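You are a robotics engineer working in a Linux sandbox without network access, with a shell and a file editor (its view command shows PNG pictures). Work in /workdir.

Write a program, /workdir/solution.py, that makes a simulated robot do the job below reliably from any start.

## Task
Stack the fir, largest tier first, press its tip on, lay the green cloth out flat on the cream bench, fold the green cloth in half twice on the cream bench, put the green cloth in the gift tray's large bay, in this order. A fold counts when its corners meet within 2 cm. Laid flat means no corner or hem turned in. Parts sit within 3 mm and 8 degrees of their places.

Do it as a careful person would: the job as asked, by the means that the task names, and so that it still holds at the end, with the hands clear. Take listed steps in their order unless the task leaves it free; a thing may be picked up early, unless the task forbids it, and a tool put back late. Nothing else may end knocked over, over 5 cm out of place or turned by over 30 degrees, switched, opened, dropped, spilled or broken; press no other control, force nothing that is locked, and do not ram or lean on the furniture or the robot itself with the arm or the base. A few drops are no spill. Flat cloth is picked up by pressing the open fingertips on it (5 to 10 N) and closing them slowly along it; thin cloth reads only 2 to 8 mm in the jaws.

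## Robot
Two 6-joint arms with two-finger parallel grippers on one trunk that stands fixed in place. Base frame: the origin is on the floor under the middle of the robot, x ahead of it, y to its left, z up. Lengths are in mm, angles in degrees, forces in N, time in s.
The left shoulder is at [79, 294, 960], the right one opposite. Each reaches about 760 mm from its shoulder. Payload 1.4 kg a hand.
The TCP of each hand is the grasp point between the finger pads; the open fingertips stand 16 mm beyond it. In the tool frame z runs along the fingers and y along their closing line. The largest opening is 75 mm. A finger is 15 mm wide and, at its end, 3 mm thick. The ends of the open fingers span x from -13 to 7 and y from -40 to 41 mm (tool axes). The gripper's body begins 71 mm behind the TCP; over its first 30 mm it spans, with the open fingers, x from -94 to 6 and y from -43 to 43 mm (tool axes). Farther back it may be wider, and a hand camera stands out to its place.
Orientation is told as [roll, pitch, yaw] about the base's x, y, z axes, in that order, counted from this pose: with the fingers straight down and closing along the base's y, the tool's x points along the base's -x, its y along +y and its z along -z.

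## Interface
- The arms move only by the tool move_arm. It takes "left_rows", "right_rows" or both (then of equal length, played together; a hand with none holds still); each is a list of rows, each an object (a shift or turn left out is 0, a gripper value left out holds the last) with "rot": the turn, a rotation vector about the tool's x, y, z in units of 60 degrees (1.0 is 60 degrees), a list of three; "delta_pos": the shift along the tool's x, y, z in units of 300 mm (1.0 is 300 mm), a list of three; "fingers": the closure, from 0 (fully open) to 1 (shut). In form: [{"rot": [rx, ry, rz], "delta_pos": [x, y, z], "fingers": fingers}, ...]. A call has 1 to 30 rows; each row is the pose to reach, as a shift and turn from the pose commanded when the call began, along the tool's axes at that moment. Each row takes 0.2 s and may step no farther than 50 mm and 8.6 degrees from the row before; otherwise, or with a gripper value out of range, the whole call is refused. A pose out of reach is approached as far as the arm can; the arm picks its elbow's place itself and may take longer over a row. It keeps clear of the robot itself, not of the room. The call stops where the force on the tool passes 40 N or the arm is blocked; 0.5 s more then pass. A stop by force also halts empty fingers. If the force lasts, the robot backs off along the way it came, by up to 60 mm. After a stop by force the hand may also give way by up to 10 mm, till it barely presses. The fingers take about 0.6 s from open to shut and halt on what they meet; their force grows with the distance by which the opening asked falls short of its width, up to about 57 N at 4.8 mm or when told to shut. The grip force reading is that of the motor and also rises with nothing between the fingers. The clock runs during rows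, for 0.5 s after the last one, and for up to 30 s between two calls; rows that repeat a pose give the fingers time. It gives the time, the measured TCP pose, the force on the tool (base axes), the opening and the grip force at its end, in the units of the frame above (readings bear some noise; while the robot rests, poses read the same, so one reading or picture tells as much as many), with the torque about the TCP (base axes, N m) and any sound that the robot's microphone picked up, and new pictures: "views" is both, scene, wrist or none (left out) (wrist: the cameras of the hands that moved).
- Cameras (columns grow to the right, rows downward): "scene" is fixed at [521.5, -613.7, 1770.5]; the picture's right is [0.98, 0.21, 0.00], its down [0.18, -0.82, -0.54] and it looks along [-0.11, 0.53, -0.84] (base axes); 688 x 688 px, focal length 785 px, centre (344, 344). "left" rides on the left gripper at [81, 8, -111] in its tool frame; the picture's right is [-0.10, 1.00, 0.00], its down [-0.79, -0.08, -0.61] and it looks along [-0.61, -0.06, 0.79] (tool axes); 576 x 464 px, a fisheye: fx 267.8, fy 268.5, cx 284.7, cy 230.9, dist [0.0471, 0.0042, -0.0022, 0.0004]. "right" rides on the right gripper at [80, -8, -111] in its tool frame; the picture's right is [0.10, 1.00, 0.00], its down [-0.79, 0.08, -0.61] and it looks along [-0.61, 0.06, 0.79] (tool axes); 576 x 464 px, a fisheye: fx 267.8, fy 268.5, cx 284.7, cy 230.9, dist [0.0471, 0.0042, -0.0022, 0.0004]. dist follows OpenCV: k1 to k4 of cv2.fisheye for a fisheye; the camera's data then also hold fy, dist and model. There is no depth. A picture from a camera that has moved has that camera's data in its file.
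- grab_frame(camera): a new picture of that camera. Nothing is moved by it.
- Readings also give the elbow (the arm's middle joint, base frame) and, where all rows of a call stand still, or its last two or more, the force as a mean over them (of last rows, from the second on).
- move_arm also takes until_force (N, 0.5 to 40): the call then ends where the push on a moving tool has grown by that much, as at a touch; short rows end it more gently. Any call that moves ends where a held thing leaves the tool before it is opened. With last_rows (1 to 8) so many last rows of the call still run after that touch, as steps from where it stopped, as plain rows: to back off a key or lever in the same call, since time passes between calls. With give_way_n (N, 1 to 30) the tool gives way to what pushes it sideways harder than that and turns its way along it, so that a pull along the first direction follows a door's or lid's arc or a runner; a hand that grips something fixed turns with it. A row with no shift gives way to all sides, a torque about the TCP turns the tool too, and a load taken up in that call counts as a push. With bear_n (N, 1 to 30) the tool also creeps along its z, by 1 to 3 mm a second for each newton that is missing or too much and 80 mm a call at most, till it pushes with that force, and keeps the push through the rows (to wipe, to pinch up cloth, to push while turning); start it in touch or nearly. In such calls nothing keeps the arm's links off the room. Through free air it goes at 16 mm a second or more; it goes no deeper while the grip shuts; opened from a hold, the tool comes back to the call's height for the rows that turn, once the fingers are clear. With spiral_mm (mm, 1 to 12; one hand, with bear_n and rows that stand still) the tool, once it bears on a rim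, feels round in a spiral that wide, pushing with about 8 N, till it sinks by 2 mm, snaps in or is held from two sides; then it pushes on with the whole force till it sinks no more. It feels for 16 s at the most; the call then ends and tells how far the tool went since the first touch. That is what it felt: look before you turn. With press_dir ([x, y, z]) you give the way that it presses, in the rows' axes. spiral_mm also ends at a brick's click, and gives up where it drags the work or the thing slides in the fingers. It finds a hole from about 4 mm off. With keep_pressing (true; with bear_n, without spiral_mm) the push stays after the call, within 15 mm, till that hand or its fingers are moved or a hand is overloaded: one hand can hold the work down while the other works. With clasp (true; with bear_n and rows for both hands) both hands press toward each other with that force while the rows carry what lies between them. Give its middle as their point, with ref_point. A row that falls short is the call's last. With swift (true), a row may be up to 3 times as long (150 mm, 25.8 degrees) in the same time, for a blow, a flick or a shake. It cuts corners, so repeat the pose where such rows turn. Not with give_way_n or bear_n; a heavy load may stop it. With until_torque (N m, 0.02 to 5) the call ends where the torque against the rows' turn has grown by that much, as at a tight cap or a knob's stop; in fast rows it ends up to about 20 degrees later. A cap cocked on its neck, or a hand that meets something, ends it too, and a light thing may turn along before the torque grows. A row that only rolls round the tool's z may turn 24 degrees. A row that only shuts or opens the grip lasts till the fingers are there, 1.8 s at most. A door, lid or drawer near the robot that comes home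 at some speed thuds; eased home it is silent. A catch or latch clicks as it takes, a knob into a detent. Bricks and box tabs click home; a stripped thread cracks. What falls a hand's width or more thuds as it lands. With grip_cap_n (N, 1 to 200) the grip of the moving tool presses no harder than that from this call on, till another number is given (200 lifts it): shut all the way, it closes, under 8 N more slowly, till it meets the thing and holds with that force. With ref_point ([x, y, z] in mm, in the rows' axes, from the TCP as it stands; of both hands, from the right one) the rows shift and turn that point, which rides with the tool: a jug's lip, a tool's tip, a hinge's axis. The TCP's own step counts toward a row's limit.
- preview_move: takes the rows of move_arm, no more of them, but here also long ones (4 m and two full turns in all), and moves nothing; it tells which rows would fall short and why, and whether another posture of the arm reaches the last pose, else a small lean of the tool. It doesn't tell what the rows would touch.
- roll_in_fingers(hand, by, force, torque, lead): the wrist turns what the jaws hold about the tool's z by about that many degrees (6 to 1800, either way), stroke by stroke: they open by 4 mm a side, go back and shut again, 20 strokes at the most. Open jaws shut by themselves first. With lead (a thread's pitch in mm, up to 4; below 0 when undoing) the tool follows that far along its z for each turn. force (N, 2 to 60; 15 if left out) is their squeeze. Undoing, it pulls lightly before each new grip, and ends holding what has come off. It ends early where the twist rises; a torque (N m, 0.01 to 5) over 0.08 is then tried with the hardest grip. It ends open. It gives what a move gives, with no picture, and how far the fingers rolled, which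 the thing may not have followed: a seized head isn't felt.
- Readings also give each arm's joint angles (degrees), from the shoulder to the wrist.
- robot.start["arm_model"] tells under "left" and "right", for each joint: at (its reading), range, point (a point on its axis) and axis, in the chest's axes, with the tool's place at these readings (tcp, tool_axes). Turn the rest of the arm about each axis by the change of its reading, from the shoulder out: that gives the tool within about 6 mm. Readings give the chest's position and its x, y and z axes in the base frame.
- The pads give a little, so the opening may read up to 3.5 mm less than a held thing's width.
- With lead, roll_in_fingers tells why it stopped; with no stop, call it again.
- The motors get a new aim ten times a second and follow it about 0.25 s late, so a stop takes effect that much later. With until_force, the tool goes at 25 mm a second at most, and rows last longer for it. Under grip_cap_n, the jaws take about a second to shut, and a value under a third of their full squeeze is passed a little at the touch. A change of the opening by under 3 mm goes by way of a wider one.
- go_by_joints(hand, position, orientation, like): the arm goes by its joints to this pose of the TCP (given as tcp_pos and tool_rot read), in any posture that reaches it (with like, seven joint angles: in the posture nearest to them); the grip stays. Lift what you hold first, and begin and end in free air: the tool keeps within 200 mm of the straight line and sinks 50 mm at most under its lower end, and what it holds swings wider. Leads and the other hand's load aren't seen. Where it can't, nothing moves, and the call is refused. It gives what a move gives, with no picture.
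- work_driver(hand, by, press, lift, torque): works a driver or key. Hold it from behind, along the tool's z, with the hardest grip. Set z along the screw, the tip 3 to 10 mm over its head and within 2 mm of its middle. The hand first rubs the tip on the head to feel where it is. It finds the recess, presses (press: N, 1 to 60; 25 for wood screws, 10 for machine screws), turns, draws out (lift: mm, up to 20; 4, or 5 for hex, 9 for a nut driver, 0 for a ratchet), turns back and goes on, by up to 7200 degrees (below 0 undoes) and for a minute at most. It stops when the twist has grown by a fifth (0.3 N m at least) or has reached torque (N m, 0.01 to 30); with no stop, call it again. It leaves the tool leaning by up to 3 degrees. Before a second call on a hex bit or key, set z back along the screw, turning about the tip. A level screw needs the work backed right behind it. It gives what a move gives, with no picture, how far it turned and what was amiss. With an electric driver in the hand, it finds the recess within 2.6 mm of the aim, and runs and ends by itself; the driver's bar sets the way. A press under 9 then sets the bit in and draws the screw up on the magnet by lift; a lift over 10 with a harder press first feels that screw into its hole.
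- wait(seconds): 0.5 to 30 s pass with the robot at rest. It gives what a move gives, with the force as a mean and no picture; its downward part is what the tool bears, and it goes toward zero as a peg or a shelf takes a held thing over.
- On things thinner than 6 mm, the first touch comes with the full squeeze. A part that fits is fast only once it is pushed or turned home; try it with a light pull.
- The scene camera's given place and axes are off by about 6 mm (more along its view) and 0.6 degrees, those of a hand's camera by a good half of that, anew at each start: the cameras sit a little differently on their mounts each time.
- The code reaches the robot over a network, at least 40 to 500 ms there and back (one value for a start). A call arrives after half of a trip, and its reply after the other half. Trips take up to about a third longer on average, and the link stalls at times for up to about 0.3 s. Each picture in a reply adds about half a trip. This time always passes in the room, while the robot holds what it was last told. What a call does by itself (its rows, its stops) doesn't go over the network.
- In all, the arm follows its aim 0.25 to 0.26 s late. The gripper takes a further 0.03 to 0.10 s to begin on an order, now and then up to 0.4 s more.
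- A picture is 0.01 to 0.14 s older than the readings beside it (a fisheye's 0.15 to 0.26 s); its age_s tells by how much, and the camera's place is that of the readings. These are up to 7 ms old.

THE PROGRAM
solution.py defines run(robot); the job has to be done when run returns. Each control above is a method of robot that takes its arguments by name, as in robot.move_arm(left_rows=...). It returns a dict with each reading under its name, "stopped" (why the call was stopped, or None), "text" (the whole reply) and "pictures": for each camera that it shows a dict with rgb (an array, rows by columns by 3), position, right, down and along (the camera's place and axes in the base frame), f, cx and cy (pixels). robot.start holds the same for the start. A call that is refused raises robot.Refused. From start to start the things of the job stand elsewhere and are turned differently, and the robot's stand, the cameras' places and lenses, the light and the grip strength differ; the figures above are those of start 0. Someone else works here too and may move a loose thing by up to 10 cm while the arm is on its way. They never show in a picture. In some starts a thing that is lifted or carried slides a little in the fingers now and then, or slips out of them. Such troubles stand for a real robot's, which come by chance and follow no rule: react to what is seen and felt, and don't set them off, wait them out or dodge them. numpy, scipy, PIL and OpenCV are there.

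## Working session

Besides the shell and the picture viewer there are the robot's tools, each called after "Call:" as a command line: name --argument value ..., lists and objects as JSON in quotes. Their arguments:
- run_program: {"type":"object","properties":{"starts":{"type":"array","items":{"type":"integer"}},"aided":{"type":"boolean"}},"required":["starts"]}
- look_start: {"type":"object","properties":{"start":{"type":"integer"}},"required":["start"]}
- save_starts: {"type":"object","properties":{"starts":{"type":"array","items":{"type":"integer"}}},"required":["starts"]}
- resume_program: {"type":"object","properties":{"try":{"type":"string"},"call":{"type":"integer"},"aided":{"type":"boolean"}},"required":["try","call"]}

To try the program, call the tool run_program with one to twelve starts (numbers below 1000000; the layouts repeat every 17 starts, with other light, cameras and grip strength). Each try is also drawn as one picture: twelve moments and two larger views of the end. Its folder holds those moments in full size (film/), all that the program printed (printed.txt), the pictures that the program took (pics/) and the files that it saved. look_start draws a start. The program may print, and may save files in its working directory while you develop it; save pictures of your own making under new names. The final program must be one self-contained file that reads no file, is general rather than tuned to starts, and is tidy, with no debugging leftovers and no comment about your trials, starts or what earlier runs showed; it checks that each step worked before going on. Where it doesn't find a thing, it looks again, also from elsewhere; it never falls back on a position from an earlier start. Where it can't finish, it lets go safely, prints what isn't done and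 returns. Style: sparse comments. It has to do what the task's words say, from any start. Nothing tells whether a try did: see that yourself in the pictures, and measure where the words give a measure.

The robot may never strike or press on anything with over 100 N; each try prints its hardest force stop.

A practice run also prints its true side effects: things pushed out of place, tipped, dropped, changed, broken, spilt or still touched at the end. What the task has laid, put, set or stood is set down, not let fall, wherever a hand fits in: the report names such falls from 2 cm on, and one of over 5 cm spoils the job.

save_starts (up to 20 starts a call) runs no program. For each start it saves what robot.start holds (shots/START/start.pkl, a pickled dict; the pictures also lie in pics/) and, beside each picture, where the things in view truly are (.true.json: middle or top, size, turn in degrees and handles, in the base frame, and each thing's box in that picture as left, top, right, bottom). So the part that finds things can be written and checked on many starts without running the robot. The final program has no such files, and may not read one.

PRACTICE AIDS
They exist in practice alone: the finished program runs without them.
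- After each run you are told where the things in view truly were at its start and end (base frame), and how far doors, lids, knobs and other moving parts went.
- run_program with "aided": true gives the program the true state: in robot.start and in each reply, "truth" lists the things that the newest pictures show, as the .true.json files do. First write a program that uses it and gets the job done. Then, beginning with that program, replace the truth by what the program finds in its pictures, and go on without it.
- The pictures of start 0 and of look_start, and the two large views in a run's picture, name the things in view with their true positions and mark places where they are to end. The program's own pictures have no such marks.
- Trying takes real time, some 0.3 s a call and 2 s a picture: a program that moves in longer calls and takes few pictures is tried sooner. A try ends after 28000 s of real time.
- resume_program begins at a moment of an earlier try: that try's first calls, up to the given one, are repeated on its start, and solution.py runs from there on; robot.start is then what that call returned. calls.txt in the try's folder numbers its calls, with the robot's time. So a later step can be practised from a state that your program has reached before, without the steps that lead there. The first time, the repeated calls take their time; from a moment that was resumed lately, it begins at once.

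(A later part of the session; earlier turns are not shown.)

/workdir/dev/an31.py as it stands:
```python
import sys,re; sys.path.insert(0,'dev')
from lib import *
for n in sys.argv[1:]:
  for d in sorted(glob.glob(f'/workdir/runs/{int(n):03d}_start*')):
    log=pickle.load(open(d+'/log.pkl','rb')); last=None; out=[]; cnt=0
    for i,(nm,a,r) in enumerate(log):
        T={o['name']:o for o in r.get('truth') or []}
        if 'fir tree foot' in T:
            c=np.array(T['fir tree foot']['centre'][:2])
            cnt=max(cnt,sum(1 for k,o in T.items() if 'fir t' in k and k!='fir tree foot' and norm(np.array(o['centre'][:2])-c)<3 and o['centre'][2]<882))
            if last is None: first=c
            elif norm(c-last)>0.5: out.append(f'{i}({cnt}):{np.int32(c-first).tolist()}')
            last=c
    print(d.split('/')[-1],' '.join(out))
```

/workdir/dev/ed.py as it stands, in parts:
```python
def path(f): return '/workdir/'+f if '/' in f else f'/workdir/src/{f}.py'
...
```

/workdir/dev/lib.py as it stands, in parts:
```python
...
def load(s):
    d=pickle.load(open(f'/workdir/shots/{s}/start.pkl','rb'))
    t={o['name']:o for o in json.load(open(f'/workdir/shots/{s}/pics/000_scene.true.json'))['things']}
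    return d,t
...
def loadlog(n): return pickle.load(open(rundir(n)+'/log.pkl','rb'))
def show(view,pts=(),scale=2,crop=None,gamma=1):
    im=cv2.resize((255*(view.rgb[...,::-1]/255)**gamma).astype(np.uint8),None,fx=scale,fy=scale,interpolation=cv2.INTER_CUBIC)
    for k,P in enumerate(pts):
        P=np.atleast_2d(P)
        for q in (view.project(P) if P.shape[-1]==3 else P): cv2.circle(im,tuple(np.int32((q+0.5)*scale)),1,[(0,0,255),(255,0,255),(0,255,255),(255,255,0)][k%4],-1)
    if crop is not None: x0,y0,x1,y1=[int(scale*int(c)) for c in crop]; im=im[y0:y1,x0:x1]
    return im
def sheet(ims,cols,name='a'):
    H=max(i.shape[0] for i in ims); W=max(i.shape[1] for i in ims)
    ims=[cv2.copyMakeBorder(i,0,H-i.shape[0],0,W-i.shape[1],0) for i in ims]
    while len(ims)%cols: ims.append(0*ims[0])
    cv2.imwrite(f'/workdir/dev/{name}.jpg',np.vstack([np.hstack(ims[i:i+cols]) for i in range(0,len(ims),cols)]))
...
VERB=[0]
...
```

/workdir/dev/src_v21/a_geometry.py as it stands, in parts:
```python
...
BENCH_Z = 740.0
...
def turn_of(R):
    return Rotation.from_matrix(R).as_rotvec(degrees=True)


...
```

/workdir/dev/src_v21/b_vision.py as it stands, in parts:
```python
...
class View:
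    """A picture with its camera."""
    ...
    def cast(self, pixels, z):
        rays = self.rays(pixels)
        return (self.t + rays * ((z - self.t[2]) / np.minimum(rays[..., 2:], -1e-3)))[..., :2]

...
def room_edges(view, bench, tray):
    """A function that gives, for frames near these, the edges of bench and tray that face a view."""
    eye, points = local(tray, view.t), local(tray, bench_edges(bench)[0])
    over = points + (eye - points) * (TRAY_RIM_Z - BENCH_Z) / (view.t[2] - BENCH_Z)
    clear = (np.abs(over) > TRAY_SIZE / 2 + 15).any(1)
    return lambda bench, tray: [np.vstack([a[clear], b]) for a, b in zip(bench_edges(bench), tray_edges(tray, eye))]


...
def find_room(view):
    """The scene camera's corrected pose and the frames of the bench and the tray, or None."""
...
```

Call:
run_program --starts '[198,199,200,201,202,203,204,205,206,207,208,226]' --aided true

```text
start 198: the program ran to its end; ended at 686 s after 275 calls; force stops 0; side effects: none; picture: runs/065_start198/film.png
truly, at the start (base frame, mm): largest fir tier middle [266.0, -36.0, 748.0], turned 132.0 degrees; large fir tier middle [360.0, -103.0, 748.0], turned -87.0 degrees; middle fir tier middle [615.0, -72.0, 748.0], turned 130.0 degrees; small fir tier middle [507.0, -109.0, 748.0], turned -55.0 degrees; smallest fir tier middle [513.0, -31.0, 748.0], turned 56.0 degrees; fir tip middle [370.0, -17.0, 755.0], turned 168.0 degrees; green cloth middle [514.0, 241.0, 742.0], its own corners [[328.0, 344.0, 741.0], [593.0, 229.0, 742.0], [717.0, 161.0, 741.0], [556.0, 278.0, 741.0]], 65% lying open; cream bench top [507.0, 5.0, 740.0], turned -90.0 degrees; gift tray's large bay top [482.0, -290.0, 745.0], turned -90.0 degrees; fir tree foot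 middle [317.0, -240.0, 809.0], turned -90.0 degrees; gift tray middle [432.0, -290.0, 755.0], turned -90.0 degrees
truly, at the end (base frame, mm): largest fir tier middle [318.0, -240.0, 787.0], turned 92.0 degrees; large fir tier middle [318.0, -240.0, 804.0], turned -106.0 degrees; middle fir tier middle [318.0, -240.0, 821.0], turned 54.0 degrees; small fir tier middle [318.0, -240.0, 838.0], turned -105.0 degrees; smallest fir tier middle [318.0, -240.0, 855.0], turned -22.0 degrees; fir tip middle [318.0, -241.0, 880.0], turned 118.0 degrees; green cloth middle [487.0, -288.0, 748.0], its own corners [[415.0, -196.0, 746.0], [415.0, -198.0, 747.0], [419.0, -200.0, 748.0], [414.0, -207.0, 749.0]], 27% lying open; cream bench top [507.0, 5.0, 740.0], turned -90.0 degrees; gift tray's large bay top [482.0, -290.0, 745.0], turned -90.0 degrees; fir tree foot middle [318.0, -241.0, 809.0], turned -90.0 degrees; gift tray middle [432.0, -290.0, 755.0], turned -90.0 degrees

start 199: the program ran to its end; ended at 621 s after 289 calls; force stops 0; side effects: none; picture: runs/065_start199/film.png
truly, at the start (base frame, mm): largest fir tier middle [412.0, -43.0, 748.0], turned 80.0 degrees; large fir tier middle [508.0, -81.0, 748.0], turned 107.0 degrees; middle fir tier middle [310.0, -87.0, 748.0], turned -36.0 degrees; small fir tier middle [646.0, -115.0, 748.0], turned -69.0 degrees; smallest fir tier middle [495.0, 1.0, 748.0], turned 158.0 degrees; fir tip middle [341.0, -5.0, 755.0], turned 101.0 degrees; green cloth middle [459.0, 219.0, 742.0], its own corners [[281.0, 335.0, 741.0], [537.0, 201.0, 742.0], [656.0, 125.0, 741.0], [504.0, 253.0, 741.0]], 65% lying open; cream bench top [507.0, 5.0, 740.0], turned -90.0 degrees; gift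 tray's large bay top [482.0, -290.0, 745.0], turned -90.0 degrees; fir tree foot middle [317.0, -240.0, 809.0], turned -90.0 degrees; gift tray middle [432.0, -290.0, 755.0], turned -90.0 degrees
truly, at the end (base frame, mm): largest fir tier middle [319.0, -240.0, 787.0], turned -3.0 degrees; large fir tier middle [318.0, -239.0, 804.0], turned 45.0 degrees; middle fir tier middle [318.0, -239.0, 821.0], turned -33.0 degrees; small fir tier middle [318.0, -239.0, 838.0], turned -149.0 degrees; smallest fir tier middle [318.0, -240.0, 855.0], turned 88.0 degrees; fir tip middle [318.0, -240.0, 879.0], turned 38.0 degrees; green cloth middle [488.0, -283.0, 748.0], its own corners [[421.0, -192.0, 746.0], [418.0, -193.0, 746.0], [419.0, -195.0, 747.0], [412.0, -202.0, 749.0]], 27% lying open; cream bench top [507.0, 5.0, 740.0], turned -90.0 degrees; gift tray's large bay top [482.0, -290.0, 745.0], turned -90.0 degrees; fir tree foot middle [318.0, -240.0, 809.0], turned -90.0 degrees; gift tray middle [432.0, -290.0, 755.0], turned -90.0 degrees

start 200: the program ran to its end; ended at 592 s after 271 calls; force stops 0; side effects: none; picture: runs/065_start200/film.png
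truly, at the start (base frame, mm): largest fir tier middle [333.0, -121.0, 748.0], turned -88.0 degrees; large fir tier middle [541.0, -78.0, 748.0], turned 85.0 degrees; middle fir tier middle [263.0, -8.0, 748.0], turned -1.0 degrees; small fir tier middle [352.0, -41.0, 748.0], turned 48.0 degrees; smallest fir tier middle [480.0, 8.0, 748.0], turned 116.0 degrees; fir tip middle [393.0, -120.0, 755.0], turned 9.0 degrees; green cloth middle [378.0, 235.0, 742.0], its own corners [[210.0, 365.0, 741.0], [454.0, 210.0, 742.0], [566.0, 125.0, 741.0], [426.0, 264.0, 741.0]], 65% lying open; cream bench top [457.0, 5.0, 740.0], turned -90.0 degrees; gift tray's large bay top [432.0, -290.0, 745.0], turned -90.0 degrees; fir tree foot middle [267.0, -240.0, 809.0], turned -90.0 degrees; gift tray middle [382.0, -290.0, 755.0], turned -90.0 degrees
truly, at the end (base frame, mm): largest fir tier middle [268.0, -242.0, 787.0], turned -163.0 degrees; large fir tier middle [268.0, -242.0, 804.0], turned 37.0 degrees; middle fir tier middle [268.0, -242.0, 821.0], turned -39.0 degrees; small fir tier middle [268.0, -243.0, 838.0], turned 2.0 degrees; smallest fir tier middle [268.0, -243.0, 855.0], turned 36.0 degrees; fir tip middle [268.0, -242.0, 879.0], turned -11.0 degrees; green cloth middle [442.0, -282.0, 748.0], its own corners [[374.0, -188.0, 746.0], [371.0, -191.0, 746.0], [379.0, -190.0, 748.0], [375.0, -195.0, 749.0]], 26% lying open; cream bench top [457.0, 5.0, 740.0], turned -90.0 degrees; gift tray's large bay top [432.0, -290.0, 745.0], turned -90.0 degrees; fir tree foot middle [268.0, -242.0, 809.0], turned -89.0 degrees; gift tray middle [382.0, -290.0, 755.0], turned -90.0 degrees

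start 201: the program ran to its end; ended at 612 s after 304 calls; force stops 0; side effects: none; picture: runs/065_start201/film.png
truly, at the start (base frame, mm): largest fir tier middle [437.0, -62.0, 748.0], turned 166.0 degrees; large fir tier middle [665.0, -67.0, 748.0], turned 126.0 degrees; middle fir tier middle [244.0, -120.0, 748.0], turned 87.0 degrees; small fir tier middle [312.0, -40.0, 748.0], turned 161.0 degrees; smallest fir tier middle [513.0, -63.0, 748.0], turned 153.0 degrees; fir tip middle [573.0, -62.0, 755.0], turned -71.0 degrees; green cloth middle [457.0, 208.0, 742.0], its own corners [[320.0, 371.0, 741.0], [526.0, 168.0, 742.0], [617.0, 61.0, 741.0], [509.0, 228.0, 741.0]], 64% lying open; cream bench top [507.0, 5.0, 740.0], turned -90.0 degrees; gift tray's large bay top [482.0, -290.0, 745.0], turned -90.0 degrees; fir tree foot middle [317.0, -240.0, 809.0], turned -90.0 degrees; gift tray middle [432.0, -290.0, 755.0], turned -90.0 degrees
truly, at the end (base frame, mm): largest fir tier middle [317.0, -240.0, 787.0], turned 107.0 degrees; large fir tier middle [317.0, -240.0, 804.0], turned 78.0 degrees; middle fir tier middle [317.0, -240.0, 821.0], turned 76.0 degrees; small fir tier middle [317.0, -240.0, 838.0], turned 119.0 degrees; smallest fir tier middle [317.0, -240.0, 855.0], turned 89.0 degrees; fir tip middle [317.0, -240.0, 880.0], turned -163.0 degrees; green cloth middle [482.0, -287.0, 748.0], its own corners [[410.0, -198.0, 746.0], [409.0, -198.0, 747.0], [412.0, -199.0, 748.0], [407.0, -206.0, 749.0]], 26% lying open; cream bench top [507.0, 5.0, 740.0], turned -90.0 degrees; gift tray's large bay top [482.0, -290.0, 745.0], turned -90.0 degrees; fir tree foot middle [317.0, -240.0, 809.0], turned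 -90.0 degrees; gift tray middle [432.0, -290.0, 755.0], turned -90.0 degrees

start 202: the program ran to its end; ended at 641 s after 330 calls; force stops 0; side effects: none; picture: runs/065_start202/film.png
truly, at the start (base frame, mm): largest fir tier middle [401.0, -59.0, 748.0], turned -110.0 degrees; large fir tier middle [649.0, 43.0, 748.0], turned -144.0 degrees; middle fir tier middle [311.0, -34.0, 748.0], turned 90.0 degrees; small fir tier middle [550.0, 18.0, 748.0], turned -8.0 degrees; smallest fir tier middle [448.0, 33.0, 748.0], turned 122.0 degrees; fir tip middle [616.0, -72.0, 755.0], turned -136.0 degrees; green cloth middle [543.0, 252.0, 742.0], its own corners [[352.0, 344.0, 741.0], [623.0, 245.0, 742.0], [750.0, 185.0, 741.0], [583.0, 292.0, 741.0]], 65% lying open; cream bench top [557.0, 55.0, 740.0], turned -90.0 degrees; gift tray's large bay top [532.0, -240.0, 745.0], turned -90.0 degrees; fir tree foot middle [367.0, -190.0, 809.0], turned -90.0 degrees; gift tray middle [482.0, -240.0, 755.0], turned -90.0 degrees
truly, at the end (base frame, mm): largest fir tier middle [368.0, -191.0, 787.0], turned -105.0 degrees; large fir tier middle [368.0, -191.0, 804.0], turned 156.0 degrees; middle fir tier middle [368.0, -191.0, 821.0], turned 75.0 degrees; small fir tier middle [368.0, -191.0, 838.0], turned -6.0 degrees; smallest fir tier middle [368.0, -191.0, 855.0], turned 61.0 degrees; fir tip middle [368.0, -192.0, 880.0], turned 168.0 degrees; green cloth middle [542.0, -240.0, 748.0], its own corners [[475.0, -146.0, 746.0], [473.0, -148.0, 746.0], [476.0, -147.0, 748.0], [473.0, -154.0, 749.0]], 26% lying open; cream bench top [557.0, 55.0, 740.0], turned -90.0 degrees; gift tray's large bay top [532.0, -240.0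, 745.0], turned -90.0 degrees; fir tree foot middle [368.0, -192.0, 809.0], turned -90.0 degrees; gift tray middle [482.0, -240.0, 755.0], turned -90.0 degrees

start 203: the program ran to its end; ended at 530 s after 261 calls; force stops 0; side effects: none; picture: runs/065_start203/film.png
truly, at the start (base frame, mm): largest fir tier middle [330.0, -145.0, 748.0], turned 59.0 degrees; large fir tier middle [505.0, -100.0, 748.0], turned -123.0 degrees; middle fir tier middle [244.0, -79.0, 748.0], turned -62.0 degrees; small fir tier middle [335.0, -59.0, 748.0], turned 7.0 degrees; smallest fir tier middle [427.0, -69.0, 748.0], turned -146.0 degrees; fir tip middle [202.0, -183.0, 755.0], turned -64.0 degrees; green cloth middle [446.0, 168.0, 742.0], its own corners [[269.0, 287.0, 741.0], [523.0, 149.0, 742.0], [640.0, 70.0, 741.0], [491.0, 201.0, 741.0]], 64% lying open; cream bench top [457.0, -45.0, 740.0], turned -90.0 degrees; gift tray's large bay top [432.0, -340.0, 745.0], turned -90.0 degrees; fir tree foot middle [267.0, -290.0, 809.0], turned -90.0 degrees; gift tray middle [382.0, -340.0, 755.0], turned -90.0 degrees
truly, at the end (base frame, mm): largest fir tier middle [267.0, -293.0, 787.0], turned 20.0 degrees; large fir tier middle [267.0, -293.0, 804.0], turned 174.0 degrees; middle fir tier middle [267.0, -293.0, 821.0], turned -89.0 degrees; small fir tier middle [267.0, -293.0, 838.0], turned -32.0 degrees; smallest fir tier middle [267.0, -292.0, 855.0], turned 152.0 degrees; fir tip middle [267.0, -292.0, 880.0], turned -41.0 degrees; green cloth middle [444.0, -330.0, 748.0], its own corners [[379.0, -235.0, 746.0], [377.0, -239.0, 746.0], [379.0, -240.0, 748.0], [375.0, -243.0, 748.0]], 27% lying open; cream bench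 top [457.0, -45.0, 740.0], turned -90.0 degrees; gift tray's large bay top [432.0, -340.0, 745.0], turned -90.0 degrees; fir tree foot middle [266.0, -292.0, 809.0], turned -90.0 degrees; gift tray middle [382.0, -340.0, 755.0], turned -90.0 degrees

start 204: the program ran to its end; ended at 617 s after 278 calls; force stops 0; side effects: none; picture: runs/065_start204/film.png
truly, at the start (base frame, mm): largest fir tier middle [271.0, 13.0, 748.0], turned 148.0 degrees; large fir tier middle [526.0, -23.0, 748.0], turned -95.0 degrees; middle fir tier middle [359.0, 57.0, 748.0], turned -61.0 degrees; small fir tier middle [607.0, -57.0, 748.0], turned -74.0 degrees; smallest fir tier middle [395.0, -84.0, 748.0], turned -167.0 degrees; fir tip middle [454.0, -74.0, 755.0], turned 111.0 degrees; green cloth middle [484.0, 314.0, 742.0], its own corners [[339.0, 469.0, 741.0], [555.0, 278.0, 742.0], [652.0, 175.0, 741.0], [537.0, 334.0, 741.0]], 65% lying open; cream bench top [507.0, 55.0, 740.0], turned -90.0 degrees; gift tray's large bay top [482.0, -240.0, 745.0], turned -90.0 degrees; fir tree foot middle [317.0, -190.0, 809.0], turned -90.0 degrees; gift tray middle [432.0, -240.0, 755.0], turned -90.0 degrees
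truly, at the end (base frame, mm): largest fir tier middle [318.0, -191.0, 787.0], turned 117.0 degrees; large fir tier middle [318.0, -191.0, 804.0], turned -153.0 degrees; middle fir tier middle [318.0, -192.0, 821.0], turned -117.0 degrees; small fir tier middle [318.0, -192.0, 838.0], turned -125.0 degrees; smallest fir tier middle [317.0, -192.0, 855.0], turned 161.0 degrees; fir tip middle [317.0, -191.0, 879.0], turned 85.0 degrees; green cloth middle [487.0, -227.0, 748.0], its own corners [[418.0, -136.0, 746.0], [416.0, -139.0, 746.0], [416.0, -139.0, 748.0], [410.0, -148.0, 748.0]], 27% lying open; cream bench top [507.0, 55.0, 740.0], turned -90.0 degrees; gift tray's large bay top [482.0, -240.0, 745.0], turned -90.0 degrees; fir tree foot middle [317.0, -191.0, 809.0], turned -90.0 degrees; gift tray middle [432.0, -240.0, 755.0], turned -90.0 degrees

start 205: the program ran to its end; ended at 359 s after 177 calls; force stops 0; side effects: none; picture: runs/065_start205/film.png
truly, at the start (base frame, mm): largest fir tier middle [375.0, -70.0, 748.0], turned -91.0 degrees; large fir tier middle [572.0, -104.0, 748.0], turned 12.0 degrees; middle fir tier middle [238.0, -157.0, 748.0], turned -81.0 degrees; small fir tier middle [218.0, -70.0, 748.0], turned -119.0 degrees; smallest fir tier middle [432.0, -144.0, 748.0], turned -145.0 degrees; fir tip middle [357.0, -156.0, 755.0], turned 7.0 degrees; green cloth middle [472.0, 143.0, 742.0], its own corners [[288.0, 251.0, 741.0], [550.0, 129.0, 742.0], [672.0, 55.0, 741.0], [516.0, 178.0, 741.0]], 65% lying open; cream bench top [457.0, -45.0, 740.0], turned -90.0 degrees; gift tray's large bay top [432.0, -340.0, 745.0], turned -90.0 degrees; fir tree foot middle [267.0, -290.0,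 809.0], turned -90.0 degrees; gift tray middle [382.0, -340.0, 755.0], turned -90.0 degrees
truly, at the end (base frame, mm): largest fir tier middle [260.0, -292.0, 787.0], turned -138.0 degrees; large fir tier middle [260.0, -292.0, 804.0], turned -65.0 degrees; middle fir tier middle [261.0, -293.0, 821.0], turned -75.0 degrees; small fir tier middle [260.0, -293.0, 838.0], turned -103.0 degrees; smallest fir tier middle [261.0, -293.0, 855.0], turned 178.0 degrees; fir tip middle [261.0, -293.0, 880.0], turned -20.0 degrees; green cloth middle [298.0, 186.0, 742.0], its own corners [[208.0, 380.0, 741.0], [350.0, 125.0, 742.0], [400.0, -7.0, 741.0], [358.0, 188.0, 741.0]], 65% lying open; cream bench top [457.0, -45.0, 740.0], turned -90.0 degrees; gift tray's large bay top [431.0, -341.0, 745.0], turned -90.0 degrees; fir tree foot middle [261.0, -293.0, 809.0], turned -93.0 degrees; gift tray middle [381.0, -341.0, 755.0], turned -90.0 degrees
Stopped, since the hands cannot take hold of the cloth. Not done: lay the cloth flat, fold it once, fold it again, put it in the large bay.

start 206: the program ran to its end; ended at 587 s after 279 calls; force stops 0; side effects: none; picture: runs/065_start206/film.png
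truly, at the start (base frame, mm): largest fir tier middle [478.0, -87.0, 748.0], turned 127.0 degrees; large fir tier middle [691.0, -71.0, 748.0], turned -129.0 degrees; middle fir tier middle [393.0, -137.0, 748.0], turned 168.0 degrees; small fir tier middle [556.0, -177.0, 748.0], turned -100.0 degrees; smallest fir tier middle [566.0, -78.0, 748.0], turned 65.0 degrees; fir tip middle [331.0, -121.0, 755.0], turned -26.0 degrees; green cloth middle [519.0, 178.0, 742.0], its own corners [[338.0, 290.0, 741.0], [597.0, 162.0, 742.0], [717.0, 88.0, 741.0], [563.0, 213.0, 741.0]], 65% lying open; cream bench top [557.0, -45.0, 740.0], turned -90.0 degrees; gift tray's large bay top [532.0, -340.0, 745.0], turned -90.0 degrees; fir tree foot middle [367.0, -290.0, 809.0], turned -90.0 degrees; gift tray middle [482.0, -340.0, 755.0], turned -90.0 degrees
truly, at the end (base frame, mm): largest fir tier middle [367.0, -292.0, 787.0], turned 71.0 degrees; large fir tier middle [367.0, -292.0, 804.0], turned 164.0 degrees; middle fir tier middle [367.0, -292.0, 821.0], turned 173.0 degrees; small fir tier middle [367.0, -292.0, 838.0], turned -161.0 degrees; smallest fir tier middle [367.0, -292.0, 855.0], turned -9.0 degrees; fir tip middle [367.0, -291.0, 879.0], turned -49.0 degrees; green cloth middle [540.0, -334.0, 748.0], its own corners [[474.0, -238.0, 746.0], [473.0, -241.0, 746.0], [475.0, -241.0, 747.0], [470.0, -247.0, 749.0]], 27% lying open; cream bench top [557.0, -45.0, 740.0], turned -90.0 degrees; gift tray's large bay top [532.0, -340.0, 745.0], turned -90.0 degrees; fir tree foot middle [367.0, -291.0, 809.0], turned -90.0 degrees; gift tray middle [482.0, -340.0, 755.0], turned -90.0 degrees

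start 207: the program ran to its end; ended at 559 s after 263 calls; force stops 0; side effects: none; picture: runs/065_start207/film.png
truly, at the start (base frame, mm): largest fir tier middle [432.0, -137.0, 748.0], turned -89.0 degrees; large fir tier middle [564.0, -148.0, 748.0], turned -126.0 degrees; middle fir tier middle [327.0, -132.0, 748.0], turned 52.0 degrees; small fir tier middle [583.0, -225.0, 748.0], turned -55.0 degrees; smallest fir tier middle [685.0, -131.0, 748.0], turned 111.0 degrees; fir tip middle [463.0, -201.0, 755.0], turned -3.0 degrees; green cloth middle [538.0, 130.0, 742.0], its own corners [[334.0, 189.0, 741.0], [617.0, 135.0, 742.0], [753.0, 97.0, 741.0], [573.0, 173.0, 741.0]], 65% lying open; cream bench top [557.0, -95.0, 740.0], turned -90.0 degrees; gift tray's large bay top [532.0, -390.0, 745.0], turned -90.0 degrees; fir tree foot middle [367.0, -340.0, 809.0], turned -90.0 degrees; gift tray middle [482.0, -390.0, 755.0], turned -90.0 degrees
truly, at the end (base frame, mm): largest fir tier middle [367.0, -340.0, 787.0], turned -121.0 degrees; large fir tier middle [367.0, -340.0, 804.0], turned 168.0 degrees; middle fir tier middle [367.0, -341.0, 821.0], turned 33.0 degrees; small fir tier middle [368.0, -340.0, 838.0], turned -112.0 degrees; smallest fir tier middle [368.0, -340.0, 855.0], turned 27.0 degrees; fir tip middle [367.0, -340.0, 879.0], turned -24.0 degrees; green cloth middle [539.0, -384.0, 748.0], its own corners [[470.0, -293.0, 746.0], [468.0, -295.0, 746.0], [473.0, -293.0, 748.0], [467.0, -300.0, 749.0]], 27% lying open; cream bench top [557.0, -95.0, 740.0], turned -90.0 degrees; gift tray's large bay top [532.0, -390.0, 745.0], turned -90.0 degrees; fir tree foot middle [367.0, -340.0,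 809.0], turned -90.0 degrees; gift tray middle [482.0, -390.0, 755.0], turned -90.0 degrees

start 208: the program ran to its end; ended at 619 s after 276 calls; force stops 0; side effects: none; picture: runs/065_start208/film.png
truly, at the start (base frame, mm): largest fir tier middle [334.0, -164.0, 748.0], turned -70.0 degrees; large fir tier middle [597.0, -58.0, 748.0], turned 154.0 degrees; middle fir tier middle [245.0, -145.0, 748.0], turned 63.0 degrees; small fir tier middle [486.0, -80.0, 748.0], turned 93.0 degrees; smallest fir tier middle [414.0, -61.0, 748.0], turned -105.0 degrees; fir tip middle [256.0, -76.0, 755.0], turned 159.0 degrees; green cloth middle [432.0, 202.0, 742.0], its own corners [[277.0, 347.0, 741.0], [506.0, 171.0, 742.0], [609.0, 76.0, 741.0], [483.0, 227.0, 741.0]], 65% lying open; cream bench top [457.0, -45.0, 740.0], turned -90.0 degrees; gift tray's large bay top [432.0, -340.0, 745.0], turned -90.0 degrees; fir tree foot middle [267.0, -290.0, 809.0], turned -90.0 degrees; gift tray middle [382.0, -340.0, 755.0], turned -90.0 degrees
truly, at the end (base frame, mm): largest fir tier middle [265.0, -292.0, 787.0], turned -105.0 degrees; large fir tier middle [265.0, -292.0, 804.0], turned 75.0 degrees; middle fir tier middle [265.0, -292.0, 821.0], turned 35.0 degrees; small fir tier middle [266.0, -292.0, 838.0], turned 16.0 degrees; smallest fir tier middle [265.0, -291.0, 855.0], turned -173.0 degrees; fir tip middle [266.0, -291.0, 880.0], turned 119.0 degrees; green cloth middle [436.0, -329.0, 748.0], its own corners [[364.0, -241.0, 746.0], [362.0, -243.0, 746.0], [365.0, -243.0, 747.0], [363.0, -246.0, 749.0]], 27% lying open; cream bench top [457.0, -45.0, 740.0], turned -90.0 degrees; gift tray's large bay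 top [432.0, -340.0, 745.0], turned -90.0 degrees; fir tree foot middle [265.0, -291.0, 809.0], turned -90.0 degrees; gift tray middle [382.0, -340.0, 755.0], turned -90.0 degrees

start 226: the program ran to its end; ended at 679 s after 288 calls; force stops 0; side effects: none; picture: runs/065_start226/film.png
truly, at the start (base frame, mm): largest fir tier middle [279.0, -166.0, 748.0], turned -103.0 degrees; large fir tier middle [584.0, -195.0, 748.0], turned -146.0 degrees; middle fir tier middle [373.0, -122.0, 748.0], turned 84.0 degrees; small fir tier middle [365.0, -205.0, 748.0], turned 163.0 degrees; smallest fir tier middle [511.0, -167.0, 748.0], turned 164.0 degrees; fir tip middle [296.0, -99.0, 755.0], turned 82.0 degrees; green cloth middle [413.0, 158.0, 742.0], its own corners [[284.0, 326.0, 741.0], [481.0, 115.0, 742.0], [568.0, 4.0, 741.0], [464.0, 179.0, 741.0]], 64% lying open; cream bench top [457.0, -95.0, 740.0], turned -90.0 degrees; gift tray's large bay top [432.0, -390.0, 745.0], turned -90.0 degrees; fir tree foot middle [267.0, -341.0, 809.0], turned -90.0 degrees; gift tray middle [382.0, -390.0, 755.0], turned -90.0 degrees
truly, at the end (base frame, mm): largest fir tier middle [268.0, -341.0, 787.0], turned -147.0 degrees; large fir tier middle [268.0, -341.0, 804.0], turned 130.0 degrees; middle fir tier middle [268.0, -341.0, 821.0], turned 42.0 degrees; small fir tier middle [268.0, -341.0, 838.0], turned 137.0 degrees; smallest fir tier middle [268.0, -341.0, 855.0], turned -166.0 degrees; fir tip middle [268.0, -341.0, 880.0], turned 27.0 degrees; green cloth middle [433.0, -385.0, 748.0], its own corners [[360.0, -299.0, 746.0], [358.0, -300.0, 746.0], [357.0, -301.0, 748.0], [353.0, -307.0, 749.0]], 27% lying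 open; cream bench top [457.0, -95.0, 740.0], turned -90.0 degrees; gift tray's large bay top [432.0, -390.0, 745.0], turned -90.0 degrees; gift tray middle [382.0, -390.0, 755.0], turned -90.0 degrees; fir tree foot middle [268.0, -341.0, 809.0], turned -89.0 degrees
```

```bash
cd /workdir; python3 dev/rep.py 65 200; sed -n '/STEP c/,$p' runs/065_start205/say.txt | grep -v "^  \. \|lags\|shows" | cut -c1-200; grep "^room" runs/065_start205/say.txt;  python3 dev/an31.py 65 | grep 205; cat src/g_strokes.py | sed -n 60,125p
```

```text
198 |b [0.65] |d S [0.66] [0.96 z15] |d S [0.9] [1.0 z3] |f w2.0/2.0 [0,4] chk-2+5,4 |g [1,4] [1,2] w2.0 <6> chk+0+1,6 |p <7> <6> w3.0 <11> chk+3+0,6
199 |b [0.65] |d S [0.66] [0.93] |d S [0.86] [1.0 z14] |f w1.8/1.8 [1,2] chk-2+0,3 |g [2,4] [2,3] w2.2 <8> chk+3+2,5 |p <11> <12> w2.0 <13> chk+4-1,7
200 |b [0.65] |d S [0.65] [0.95] |d S [0.94] [1.0 z8] |f w1.9/1.9 [4,4] chk-1+2,3 |g [4,4] [5,3] w1.9 <13> chk+4+0,5 |p <13> <11> w3.0 <8> chk+0+1,5
201 |b [0.65] |d S [0.65] [0.95] |d S [0.9] [1.0 z8] |f w1.9/1.9 [2,2] chk-2+2,2 |g [2,2] [1,2] w1.9 <8> chk+1+0,5 |p <8> w2.2 <9> chk+2+0,7
202 |b [0.65] |d S [0.64] S [0.65] [0.95] |d S [0.9] [1.0 z5] |f w1.8/1.8 [1,7] chk-1+4,4 |g [3,8] [2,6] w2.1 <9> chk+0+0,5 |p <9> w2.1 <8> chk+2+0,6
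203 |b [0.64] |d S [0.65] [0.93] |d S [0.93] [1.0 z12] |f w1.9/1.9 [2,4] chk-2+3,5 |g [4,4] [3,4] w2.3 <4> chk+0+1,5 |p <6> <5> w2.3 <9> chk+2+0,5
204 |b [0.65] |d S [0.66] [0.95] |d S [0.92] [1.0 z9] |f w1.9/1.8 [4,5] chk-2+3,2 |g [4,5] [5,4] w2.2 <12> chk+1+5,12 |p <15> <16> w1.8 <14> chk+3-3,7
205 |b [0.65] |d S [0.65]
206 |b [0.65] |d S [0.66] [0.95] |d S [0.91] [1.0 z4] |f w2.0/2.0 [3,4] chk+0+5,4 |g [4,4] [3,3] w2.0 <8> chk+0+0,10 |p <8> <9> w2.0 <10> chk+0+0,6
207 |b [0.65] |d S [0.64] [0.96 z13] |d S [0.91] [1.0 z4] |f w1.9/1.9 [4,5] chk-1+5,3 |g [4,4] w1.9 <11> chk+1+2,8 |p <11> <13> w1.9 <9> chk+0-2,6
208 |b [0.65] |d [0.94] |d S [0.88] [1.0 z10] |f w1.9/1.9 [1,1] chk-1+2,2 |g [2,1] [2,2] w2.2 <6> chk+4+1,9 |p <6> w1.9 <5> chk+0+0,6
226 |b SLIP RESCUE [0.64] |d [0.94] |d S [0.82] [1.0 z3] |f w1.8/1.8 [0,1] chk-1+0,4 |g [2,1] w2.1 <8> chk+3+1,5 |p <9> w1.8 <11> chk+0+0,7
STEP c
   tray fit 0.81 1.0
   tray [-1.2 -0.2 0.1]
SHEET [448.5 81.2 26.1] [168] [367. 299. 386. 290.] area 0.594
TRUE [[287, 225, 741], [549, 104, 742], [671, 31, 741], [515, 153, 741]] 0.65 758.0
hidden 0
STEP d
shift [494.8 109.4 39.6] [299.8 145.8 0. ] [array([-31.2, 117.5]), array([9.9, -107.6])] strain 24 24
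   glance left 91 / 115 twist [0. 0. 0. 0. 0. 0.] x [-1. -4.1 5.5 -0.2 -0.7 -1.1] sd [16.8 16.7 15.6] [5.3 6.7 5.9]
   glance left 131 / 160 twist [-0.1 -4.4 5.2 -0.3 -0.8 -1.1] x [-4.4 -12.2 -3.5 0.9 -0.9 1.7] sd [6.4 7.4 6.6] [2.3 2.1 1. ]
   glance left 22 / 28 twist [-2.7 -15. -0.8 0.9 -1.1 0. ] x [1.2 0.9 0.1 0.3 -0.3 -0.1] sd [6.9 5.1 4.5] [4.6 4.6 2.9]
   glance right 85 / 87 twist [-2.4 -20.7 -0.3 -4.9 -0.1 0.5] x [0.3 -2.9 -4.8 1.1 0.9 0.9] sd [4.9 4.5 5.1] [1.8 2.2 1. ]
SHEET [268.9 154.9 161.6] [158] [379. 295. 373. 287.] area 0.598
TRUE [[206, 354, 741], [349, 100, 742], [400, -32, 741], [357, 163, 741]] 0.65 759.0
hidden 0
drape [394.9 81.7 -6.3] 125 [-1.1 -9.8] True
   glance right 41 / 49 twist [-1.7 -22.9 -8. -4.7 0. 0.4] x [-1.6 0.9 1.6 0.8 0.8 -0.1] sd [4.7 3.7 4.4] [2.8 2.3 1.9]
   glance left 17 / 24 twist [-2.5 -15. -1.2 1.3 -1.3 -0.3] x [0.8 -0.1 0.7 -0.1 -0.2 0. ] sd [5.3 4.8 3.9] [4.1 4.8 3.2]
SHEET [269.8 154.7 161.5] [156] [377. 296. 371. 287.] area 0.599
TRUE [[206, 354, 741], [349, 100, 742], [400, -32, 741], [357, 163, 741]] 0.65 759.0
hidden 0
drape [394.9 81.7 -6.3] 125 [-1.1 -9.8] True
   glance right 43 / 50 twist [-3.3 -22.2 -6.4 -3.9 0.8 0.2] x [-0.2 -0.1 0.2 0.1 0.1 0. ] sd [2.9 2.4 2. ] [2.7 2.2 1.7]
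   glance left 17 / 24 twist [-1.7 -15.2 -0.5 1.2 -1.4 -0.3] x [-0.2 0. -0.1 0. 0. -0. ] sd [4.2 4.8 3.2] [4.1 4.8 3.2]
SHEET [269.9 154.6 161.5] [156] [378. 295. 371. 287.] area 0.599
TRUE [[206, 354, 741], [349, 100, 742], [400, -32, 741], [357, 163, 741]] 0.65 759.0
hidden 0
drape [394.9 81.7 -6.3] 125 [-1.1 -9.8] True
   glance right 41 / 47 twist [-3.3 -22.4 -6.3 -3.8 0.8 0.3] x [0. -0.1 0.1 0.1 0. -0. ] sd [2.8 2.3 1.8] [2.6 2.1 1.6]
   glance left 17 / 24 twist [-1.8 -15.1 -0.6 1.2 -1.4 -0.3] x [-0.1 0. -0. 0. 0. 0. ] sd [4.2 4.8 3.2] [4.1 4.8 3.2]
SHEET [269.9 154.7 161.6] [156] [378. 295. 371. 288.] area 0.599
TRUE [[206, 354, 741], [349, 100, 742], [400, -32, 741], [357, 163, 741]] 0.65 759.0
hidden 0
drape [394.9 81.7 -6.3] 125 [-1.1 -9.6] True
   glance right 41 / 49 twist [-3.3 -22.5 -6.1 -3.8 0.9 0.3] x [0.1 -0.1 0. 0.1 -0. 0. ] sd [2.7 2.2 1.7] [2.6 2. 1.5]
   glance left 17 / 24 twist [-1.8 -15.1 -0.7 1.2 -1.4 -0.3] x [0.4 -0. 0.2 -0. -0.1 -0. ] sd [4.2 4.8 3.2] [4.1 4.8 3.2]
SHEET [269.8 154.7 161.5] [156] [377. 295. 371. 287.] area 0.599
TRUE [[206, 354, 741], [349, 100, 742], [400, -32, 741], [357, 163, 741]] 0.65 759.0
hidden 0
drape [394.9 81.7 -6.3] 125 [-1.1 -9.7] True
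   glance right 42 / 49 twist [-3.2 -22.7 -6.3 -3.7 0.8 0.3] x [0. -0.1 -0. 0. -0. 0. ] sd [2.7 2.1 1.6] [2.6 2. 1.5]
   glance left 17 / 24 twist [-1.7 -15. -0.6 1.2 -1.4 -0.3] x [-0.2 0. -0. -0. 0. 0. ] sd [4.2 4.7 3.2] [4.1 4.7 3.2]
SHEET [269.9 154.7 161.5] [156] [378. 295. 371. 287.] area 0.599
TRUE [[206, 354, 741], [349, 100, 742], [400, -32, 741], [357, 163, 741]] 0.65 759.0
hidden 0
cpu 39.357834519
room [459.4 -92.7 0.6] [382. -366.2 0.2]
065_start205 20(0):[-1, -1] 21(0):[0, -1] 22(0):[0, 0] 24(1):[-1, 0] 26(1):[-2, 1] 28(1):[-3, 1] 43(1):[-3, 0] 44(1):[-4, 0] 45(1):[-3, 0] 47(2):[-3, 1] 51(2):[-4, 1] 52(2):[-4, 0] 64(2):[-5, 0] 67(3):[-4, 0] 69(3):[-5, 0] 70(3):[-4, 0] 72(3):[-4, 1] 73(3):[-5, 1] 74(3):[-6, 0] 95(4):[-6, -1] 96(4):[-7, -1] 97(4):[-6, -1] 112(5):[-6, 0] 114(5):[-6, -1] 116(5):[-6, -2] 130(5):[-7, -3] 131(6):[-6, -2] 133(6):[-7, -3] 134(6):[-6, -3]
    return tip + gap / 2 * np.sign(R[2, 1]) * R[:, 1], R, gap


def finger_choices(cell, hand, track, swings, apart):
    """Ways for a shut hand's tip along a track, leaning to the side that apart names, as (merit, poses)."""
    tilts = TILTS[(norm(TILTS) < 56) & (TILTS % 8 == 0).all(1)]
    turns, found = Rotation.from_rotvec(tilts, degrees=True).as_matrix(), []
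    for yaw in range(-150, 181, 30):
        upright = [attitude(yaw + swing, 0) for swing in np.broadcast_to(swings, len(track))]
        spare = np.array([np.minimum(*(slack(hand.side, *hand.roughly(at(xy, BENCH_Z + z), turns @ R)) for z in (0, 40)))
                          for xy, R in zip(track, upright)])
        spare[np.array([(turns @ R @ FINGER_WEB)[:, 2] < 16 for R in upright])] = -90
        for splay in (0, 16, 32) if apart.any() else (0,):
            lean = wish = splay * np.cross(UP, at(apart, 0.0))
            for _ in range(2):
                best = (np.minimum(spare, 9) - 0.1 * cdist(lean, tilts)).argmax(1)
                lean = gaussian_filter1d(tilts[best], 0.8, axis=0, mode='nearest')
            if spare[np.arange(len(track)), best].min() < 5:
                continue
            poses = [touch_pose(xy, turn(tilt) @ R) for xy, tilt, R in zip(track, lean, upright)]
            room = min(cell.clearance(hand, *pose, 0, alone=True) for pose in poses)
            if room > 10:
                # A finger that does not yield upward as it slides digs in.
                give = min(hand.compliance(*hand.roughly(p, R))[2] @ (UP + 0.6 * unit(q - p)) for (q, _), (p, R) in zip(poses, poses[1:]))
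                found.append((0.3 * min(room, 25) + 12 * min(give, 0.35) - 0.1 * (norm(lean).max() + norm(lean - wish).max()) - 0.005 * abs(yaw), poses))
    return found


def swept(hand, way):
    """The arm's spheres along a way and over its ends, where they are and where the robot's guard takes them to be."""
    poses = way[::2] + way[-1:] + [(p + HOVER * UP, R) for p, R in (way[0], way[-1])]
    return [arm_balls(hand.side, *version, 0) for pose in poses for version in (pose, hand.roughly(*pose))]


def finger_ways(cell, tracks, swings=0.0):
    """Give one or two tracks on the bench to the shut hands. Returns their poses, or None."""
    options = []
    for hands in (cell.hands, cell.hands[::-1]):
        if (any(norm(track - SHOULDER[hand.side][:2]).max() > 650 for hand, track in zip(hands, tracks))
                or ((tracks[0] - tracks[-1])[:, 1] * np.sign(SHOULDER[hands[0].side][1])).min() < -10):
            continue
        choices = [[(merit, way, swept(hand, way)) for merit, way in finger_choices(cell, hand, track, swings, unit(track - other))]
                   for hand, track, other in zip(hands, tracks, tracks[::-1])]
        for option in itertools.product(*choices):
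            merits, ways, balls = zip(*option)
            room = min(map(ball_gap, *balls)) if len(ways) > 1 else 50
            if room > 25:
                options.append((sum(merits) + 0.2 * min(room, 50), dict(zip(hands, ways))))
    for _, ways in sorted(options, key=lambda option: -option[0]):
        if all(slack(hand.side, *hand.as_read(*pose)) > 2 for hand, way in ways.items() for pose in way):
            return ways
    return None


def pinch_choices(cell, hand, frames):
    """Rotations with which a hand can pinch along each of some frames, as (merit, first pose, the arm's spheres)."""
    found = []
    for yaw, lean in itertools.product((94, 274), range(-25, 41, 5)):
        poses = [touch_pose(frame, attitude(frame[2] + yaw, lean), rise) for rise in (0, HOVER) for frame in frames]
        spare = min(slack(hand.side, *pose) for pose in poses)
        if spare >= 4 and all(hand.reaches(*pose) for pose in poses):
            room = min(cell.clearance(hand, *pose, PINCH_GAP, alone=True) for pose in poses)
            if room > 10:
                found.append((0.5 * min(spare, 15) + 0.2 * min(room, 25) - 0.1 * abs(lean), poses[0],
                              [arm_balls(hand.side, *pose, PINCH_GAP) for pose in poses]))
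    return found
```

```bash
cd /workdir; head -14 runs/065_start205/say.txt | cut -c1-220; sed -n '/^drape/,$p' runs/065_start205/say.txt | head -14 | cut -c1-260; cat > dev/t42.py <<'E'
import sys; sys.path.insert(0,'dev')
import lib
from lib import *
lib.VERB[0]=1
log=loadlog('65:205')
i=[i for i,l in enumerate(log) if 'scene' in l[2].get('pictures',{})][1]
v=View(log[i][2]['pictures']['scene'])
w,b,t=find_room(v); print(v.t,w.t,b,t,turn_of(w.R@v.R.T))
P,_=room_edges(w,b,t)(b,t)
sheet([show(w,[P],2)],1)
E
python3 dev/t42.py
```

```text
STEP r
   RESTATE
  . 1 r t 0.9 n 0 [333.9 -211.2 951.9] e [0.1 0.1 0. ] F [-1. 0.7 -0.1] w 75.0 
  . 2 r t 3.0 n 7 [391.5 -297.6 1151.6] e [1.5 2.4 1.6] F [-0.3 0.1 -1.8] w 75.0 
   room fits [(0.9, 1.0), (0.9, 1.0), (0.9, 1.0), (0.38, 0.73), (0.9, 1.0), (0.9, 1.0), (0.63, 0.98), (0.65, 0.98), (0.65, 0.98), (0.91, 1.0), (0.88, 1.0), (0.86, 1.0)]
   tray fit 0.85 1.0
   joint [0.88, 0.88, 0.88, 0.89, 0.88]
room [459.4 -92.7 0.6] [382. -366.2 0.2]
STEP b
   tray fit 0.84 1.0
   tray [-0.3 0.3 0. ]
   spots [([235.0, -193.2], 17.4), ([357.0, -186.1], 12.3), ([432.5, -172.7], 15.5), ([574.0, -130.9], 25.5), ([217.9, -102.3], 18.5), ([374.9, -99.8], 28.7)]
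   RESTATE
  . 4 l t 11.4 n 0 [317.1 104.5 951.8] e [-0. 0. 0.1] F [-0.6 0.7 0. ] w 75.0 
drape [394.9 81.7 -6.3] 125 [-1.1 -9.8] True
  . 153 r t 274.2 n 23 [380.4 -1.7 784.2] e [-0.6 0.6 -1.4] F [-0.7 -0.2 0.7] w 0.0 
   glance right 41 / 49 twist [-1.7 -22.9 -8. -4.7 0. 0.4] x [-1.6 0.9 1.6 0.8 0.8 -0.1] sd [4.7 3.7 4.4] [2.8 2.3 1.9]
   shows 35 1.0
  . 154 l t 277.4 n 11 [398.6 166.6 785. ] e [-2.4 1.4 0.9] F [-1.2 0.2 0.3] w 0.0 
   glance left 17 / 24 twist [-2.5 -15. -1.2 1.3 -1.3 -0.3] x [0.8 -0.1 0.7 -0.1 -0.2 0. ] sd [5.3 4.8 3.9] [4.1 4.8 3.2]
   shows 30 0.67
  . 155 l t 280.2 n 9 [359.3 297.7 983.7] e [-0.7 -2.3 -1.3] F [-2.5 -0.9 -0.7] w 0.0 
  . 156 r t 285.2 n 21 [139.6 -589.5 983.4] e [2. 0.4 -1.7] F [0.3 -1.4 -0.3] w 0.0 
SHEET [269.8 154.7 161.5] [156] [377. 296. 371. 287.] area 0.599
TRUE [[206, 354, 741], [349, 100, 742], [400, -32, 741], [357, 163, 741]] 0.65 759.0
hidden 0
drape [394.9 81.7 -6.3] 125 [-1.1 -9.8] True
  . 158 r t 292.3 n 23 [381.1 -1.5 786.8] e [0.1 0.6 1.3] F [-1.5 -0.2 0.8] w 0.0 
   room fits [(np.float64(0.9), np.float64(1.0)), (np.float64(0.9), np.float64(1.0)), (np.float64(0.87), np.float64(1.0)), (np.float64(0.43), np.float64(1.0)), (np.float64(0.9), np.float64(1.0)), (np.float64(0.9), np.float64(1.0)), (np.float64(0.64), np.float64(1.0)), (np.float64(0.57), np.float64(1.0)), (np.float64(0.7), np.float64(1.0)), (np.float64(0.9), np.float64(1.0)), (np.float64(0.86), np.float64(1.0)), (np.float64(0.89), np.float64(1.0))]
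   tray fit 0.85 1.0
   joint [np.float64(0.88), np.float64(0.83), np.float64(0.92), np.float64(0.88), np.float64(0.89)]
[  335.6 -1250.4  1591.7] [  332.3 -1269.3  1602.4] [458.3 -67.2  -0. ] [ 381.6 -361.8   -0.1] [-0.3 -0.2 -0.1]
```

View /workdir/dev/a.jpg

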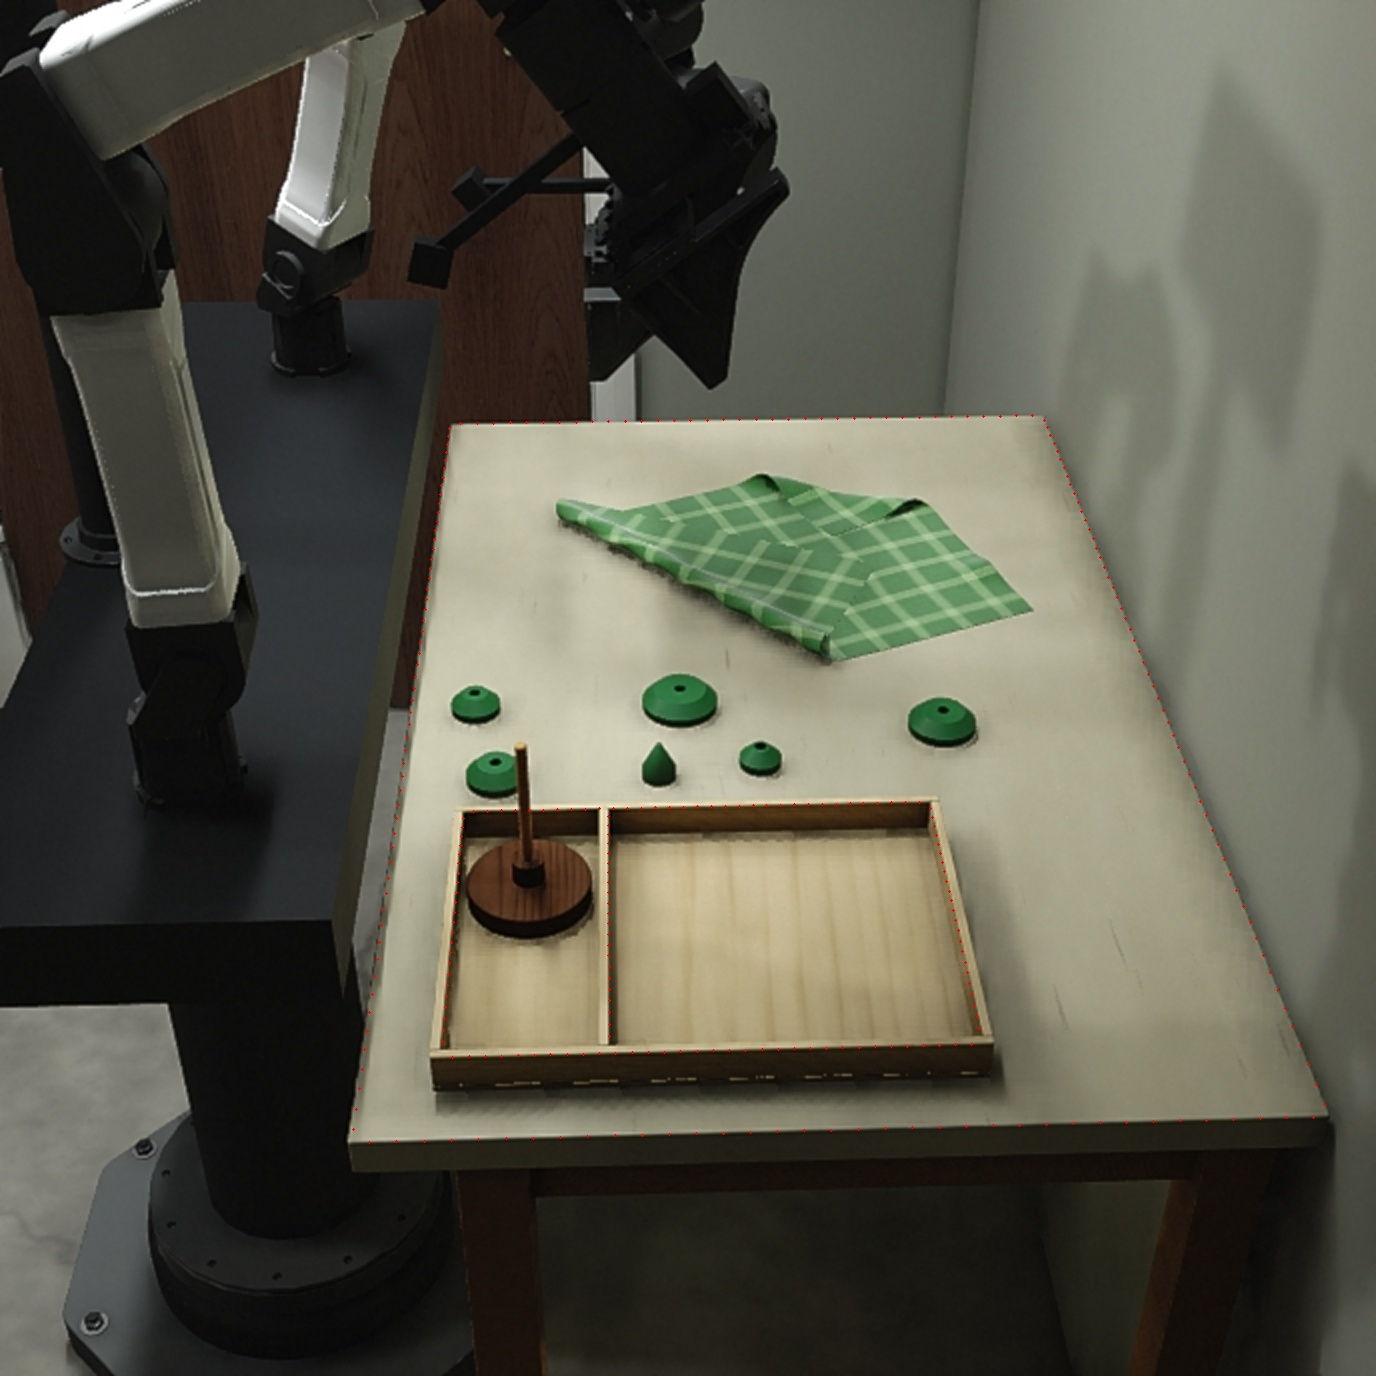

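```bash
cd /workdir; ls shots | wc -l; cat > dev/mkscenes.py <<'E'
import sys,os; sys.path.insert(0,'dev')
from lib import *
S={}
keep=lambda r:{k:v for k,v in r.items() if k!='pictures'}|{'pictures':{'scene':r['pictures']['scene']}}
for s in os.listdir('shots'):
    try: d,t=load(s)
    except: continue
    S[int(s)]=keep(d),t,'shot'
for d in sorted(glob.glob('runs/0[3456]*_start*')):
    if not os.path.exists(d+'/log.pkl'): continue
    log=pickle.load(open(d+'/log.pkl','rb'))
    k=[i for i,l in enumerate(log) if 'scene' in l[2].get('pictures',{})]
    if len(k)<2 or not log[0][2].get('truth'): continue
    i=k[1]; t={o['name']:o for l in log[:i+1] for o in l[2].get('truth') or []}
    S[int(d.split('start')[1])]=keep({**log[i-1][2],**log[i][2]}),t,'run'
pickle.dump(S,open('dev/scenes.pkl','wb')); print(len(S))
E
python3 dev/mkscenes.py; cat >> dev/t42.py <<'E'
print(w.cast(np.array([[176,571],[176,585.5]]),BENCH_Z), [ (z,w.cast(np.array([[176,585.5]]),z)) for z in (715,710,705,700)])
E
python3 dev/t42.py | tail -3; cat shots/2001/pics/000_scene.true.json | python3 -c "import json,sys; print([t for t in json.load(sys.stdin)['things'] if 'bench' in t['name']])"
```

```text
108
274
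[  335.6 -1250.4  1591.7] [  332.3 -1269.3  1602.4] [458.3 -67.2  -0. ] [ 381.6 -361.8   -0.1] [-0.3 -0.2 -0.1]
[[ 168.5 -516.9]
 [ 170.8 -538.5]] [(715, array([[ 166.1, -517.3]])), (710, array([[ 165.1, -513.1]])), (705, array([[ 164.2, -508.9]])), (700, array([[ 163.3, -504.6]]))]
[{'name': 'cream bench', 'top': [507.0, 5.0, 740.0], 'size': [890.0, 570.0], 'yaw': -90.0}]
```

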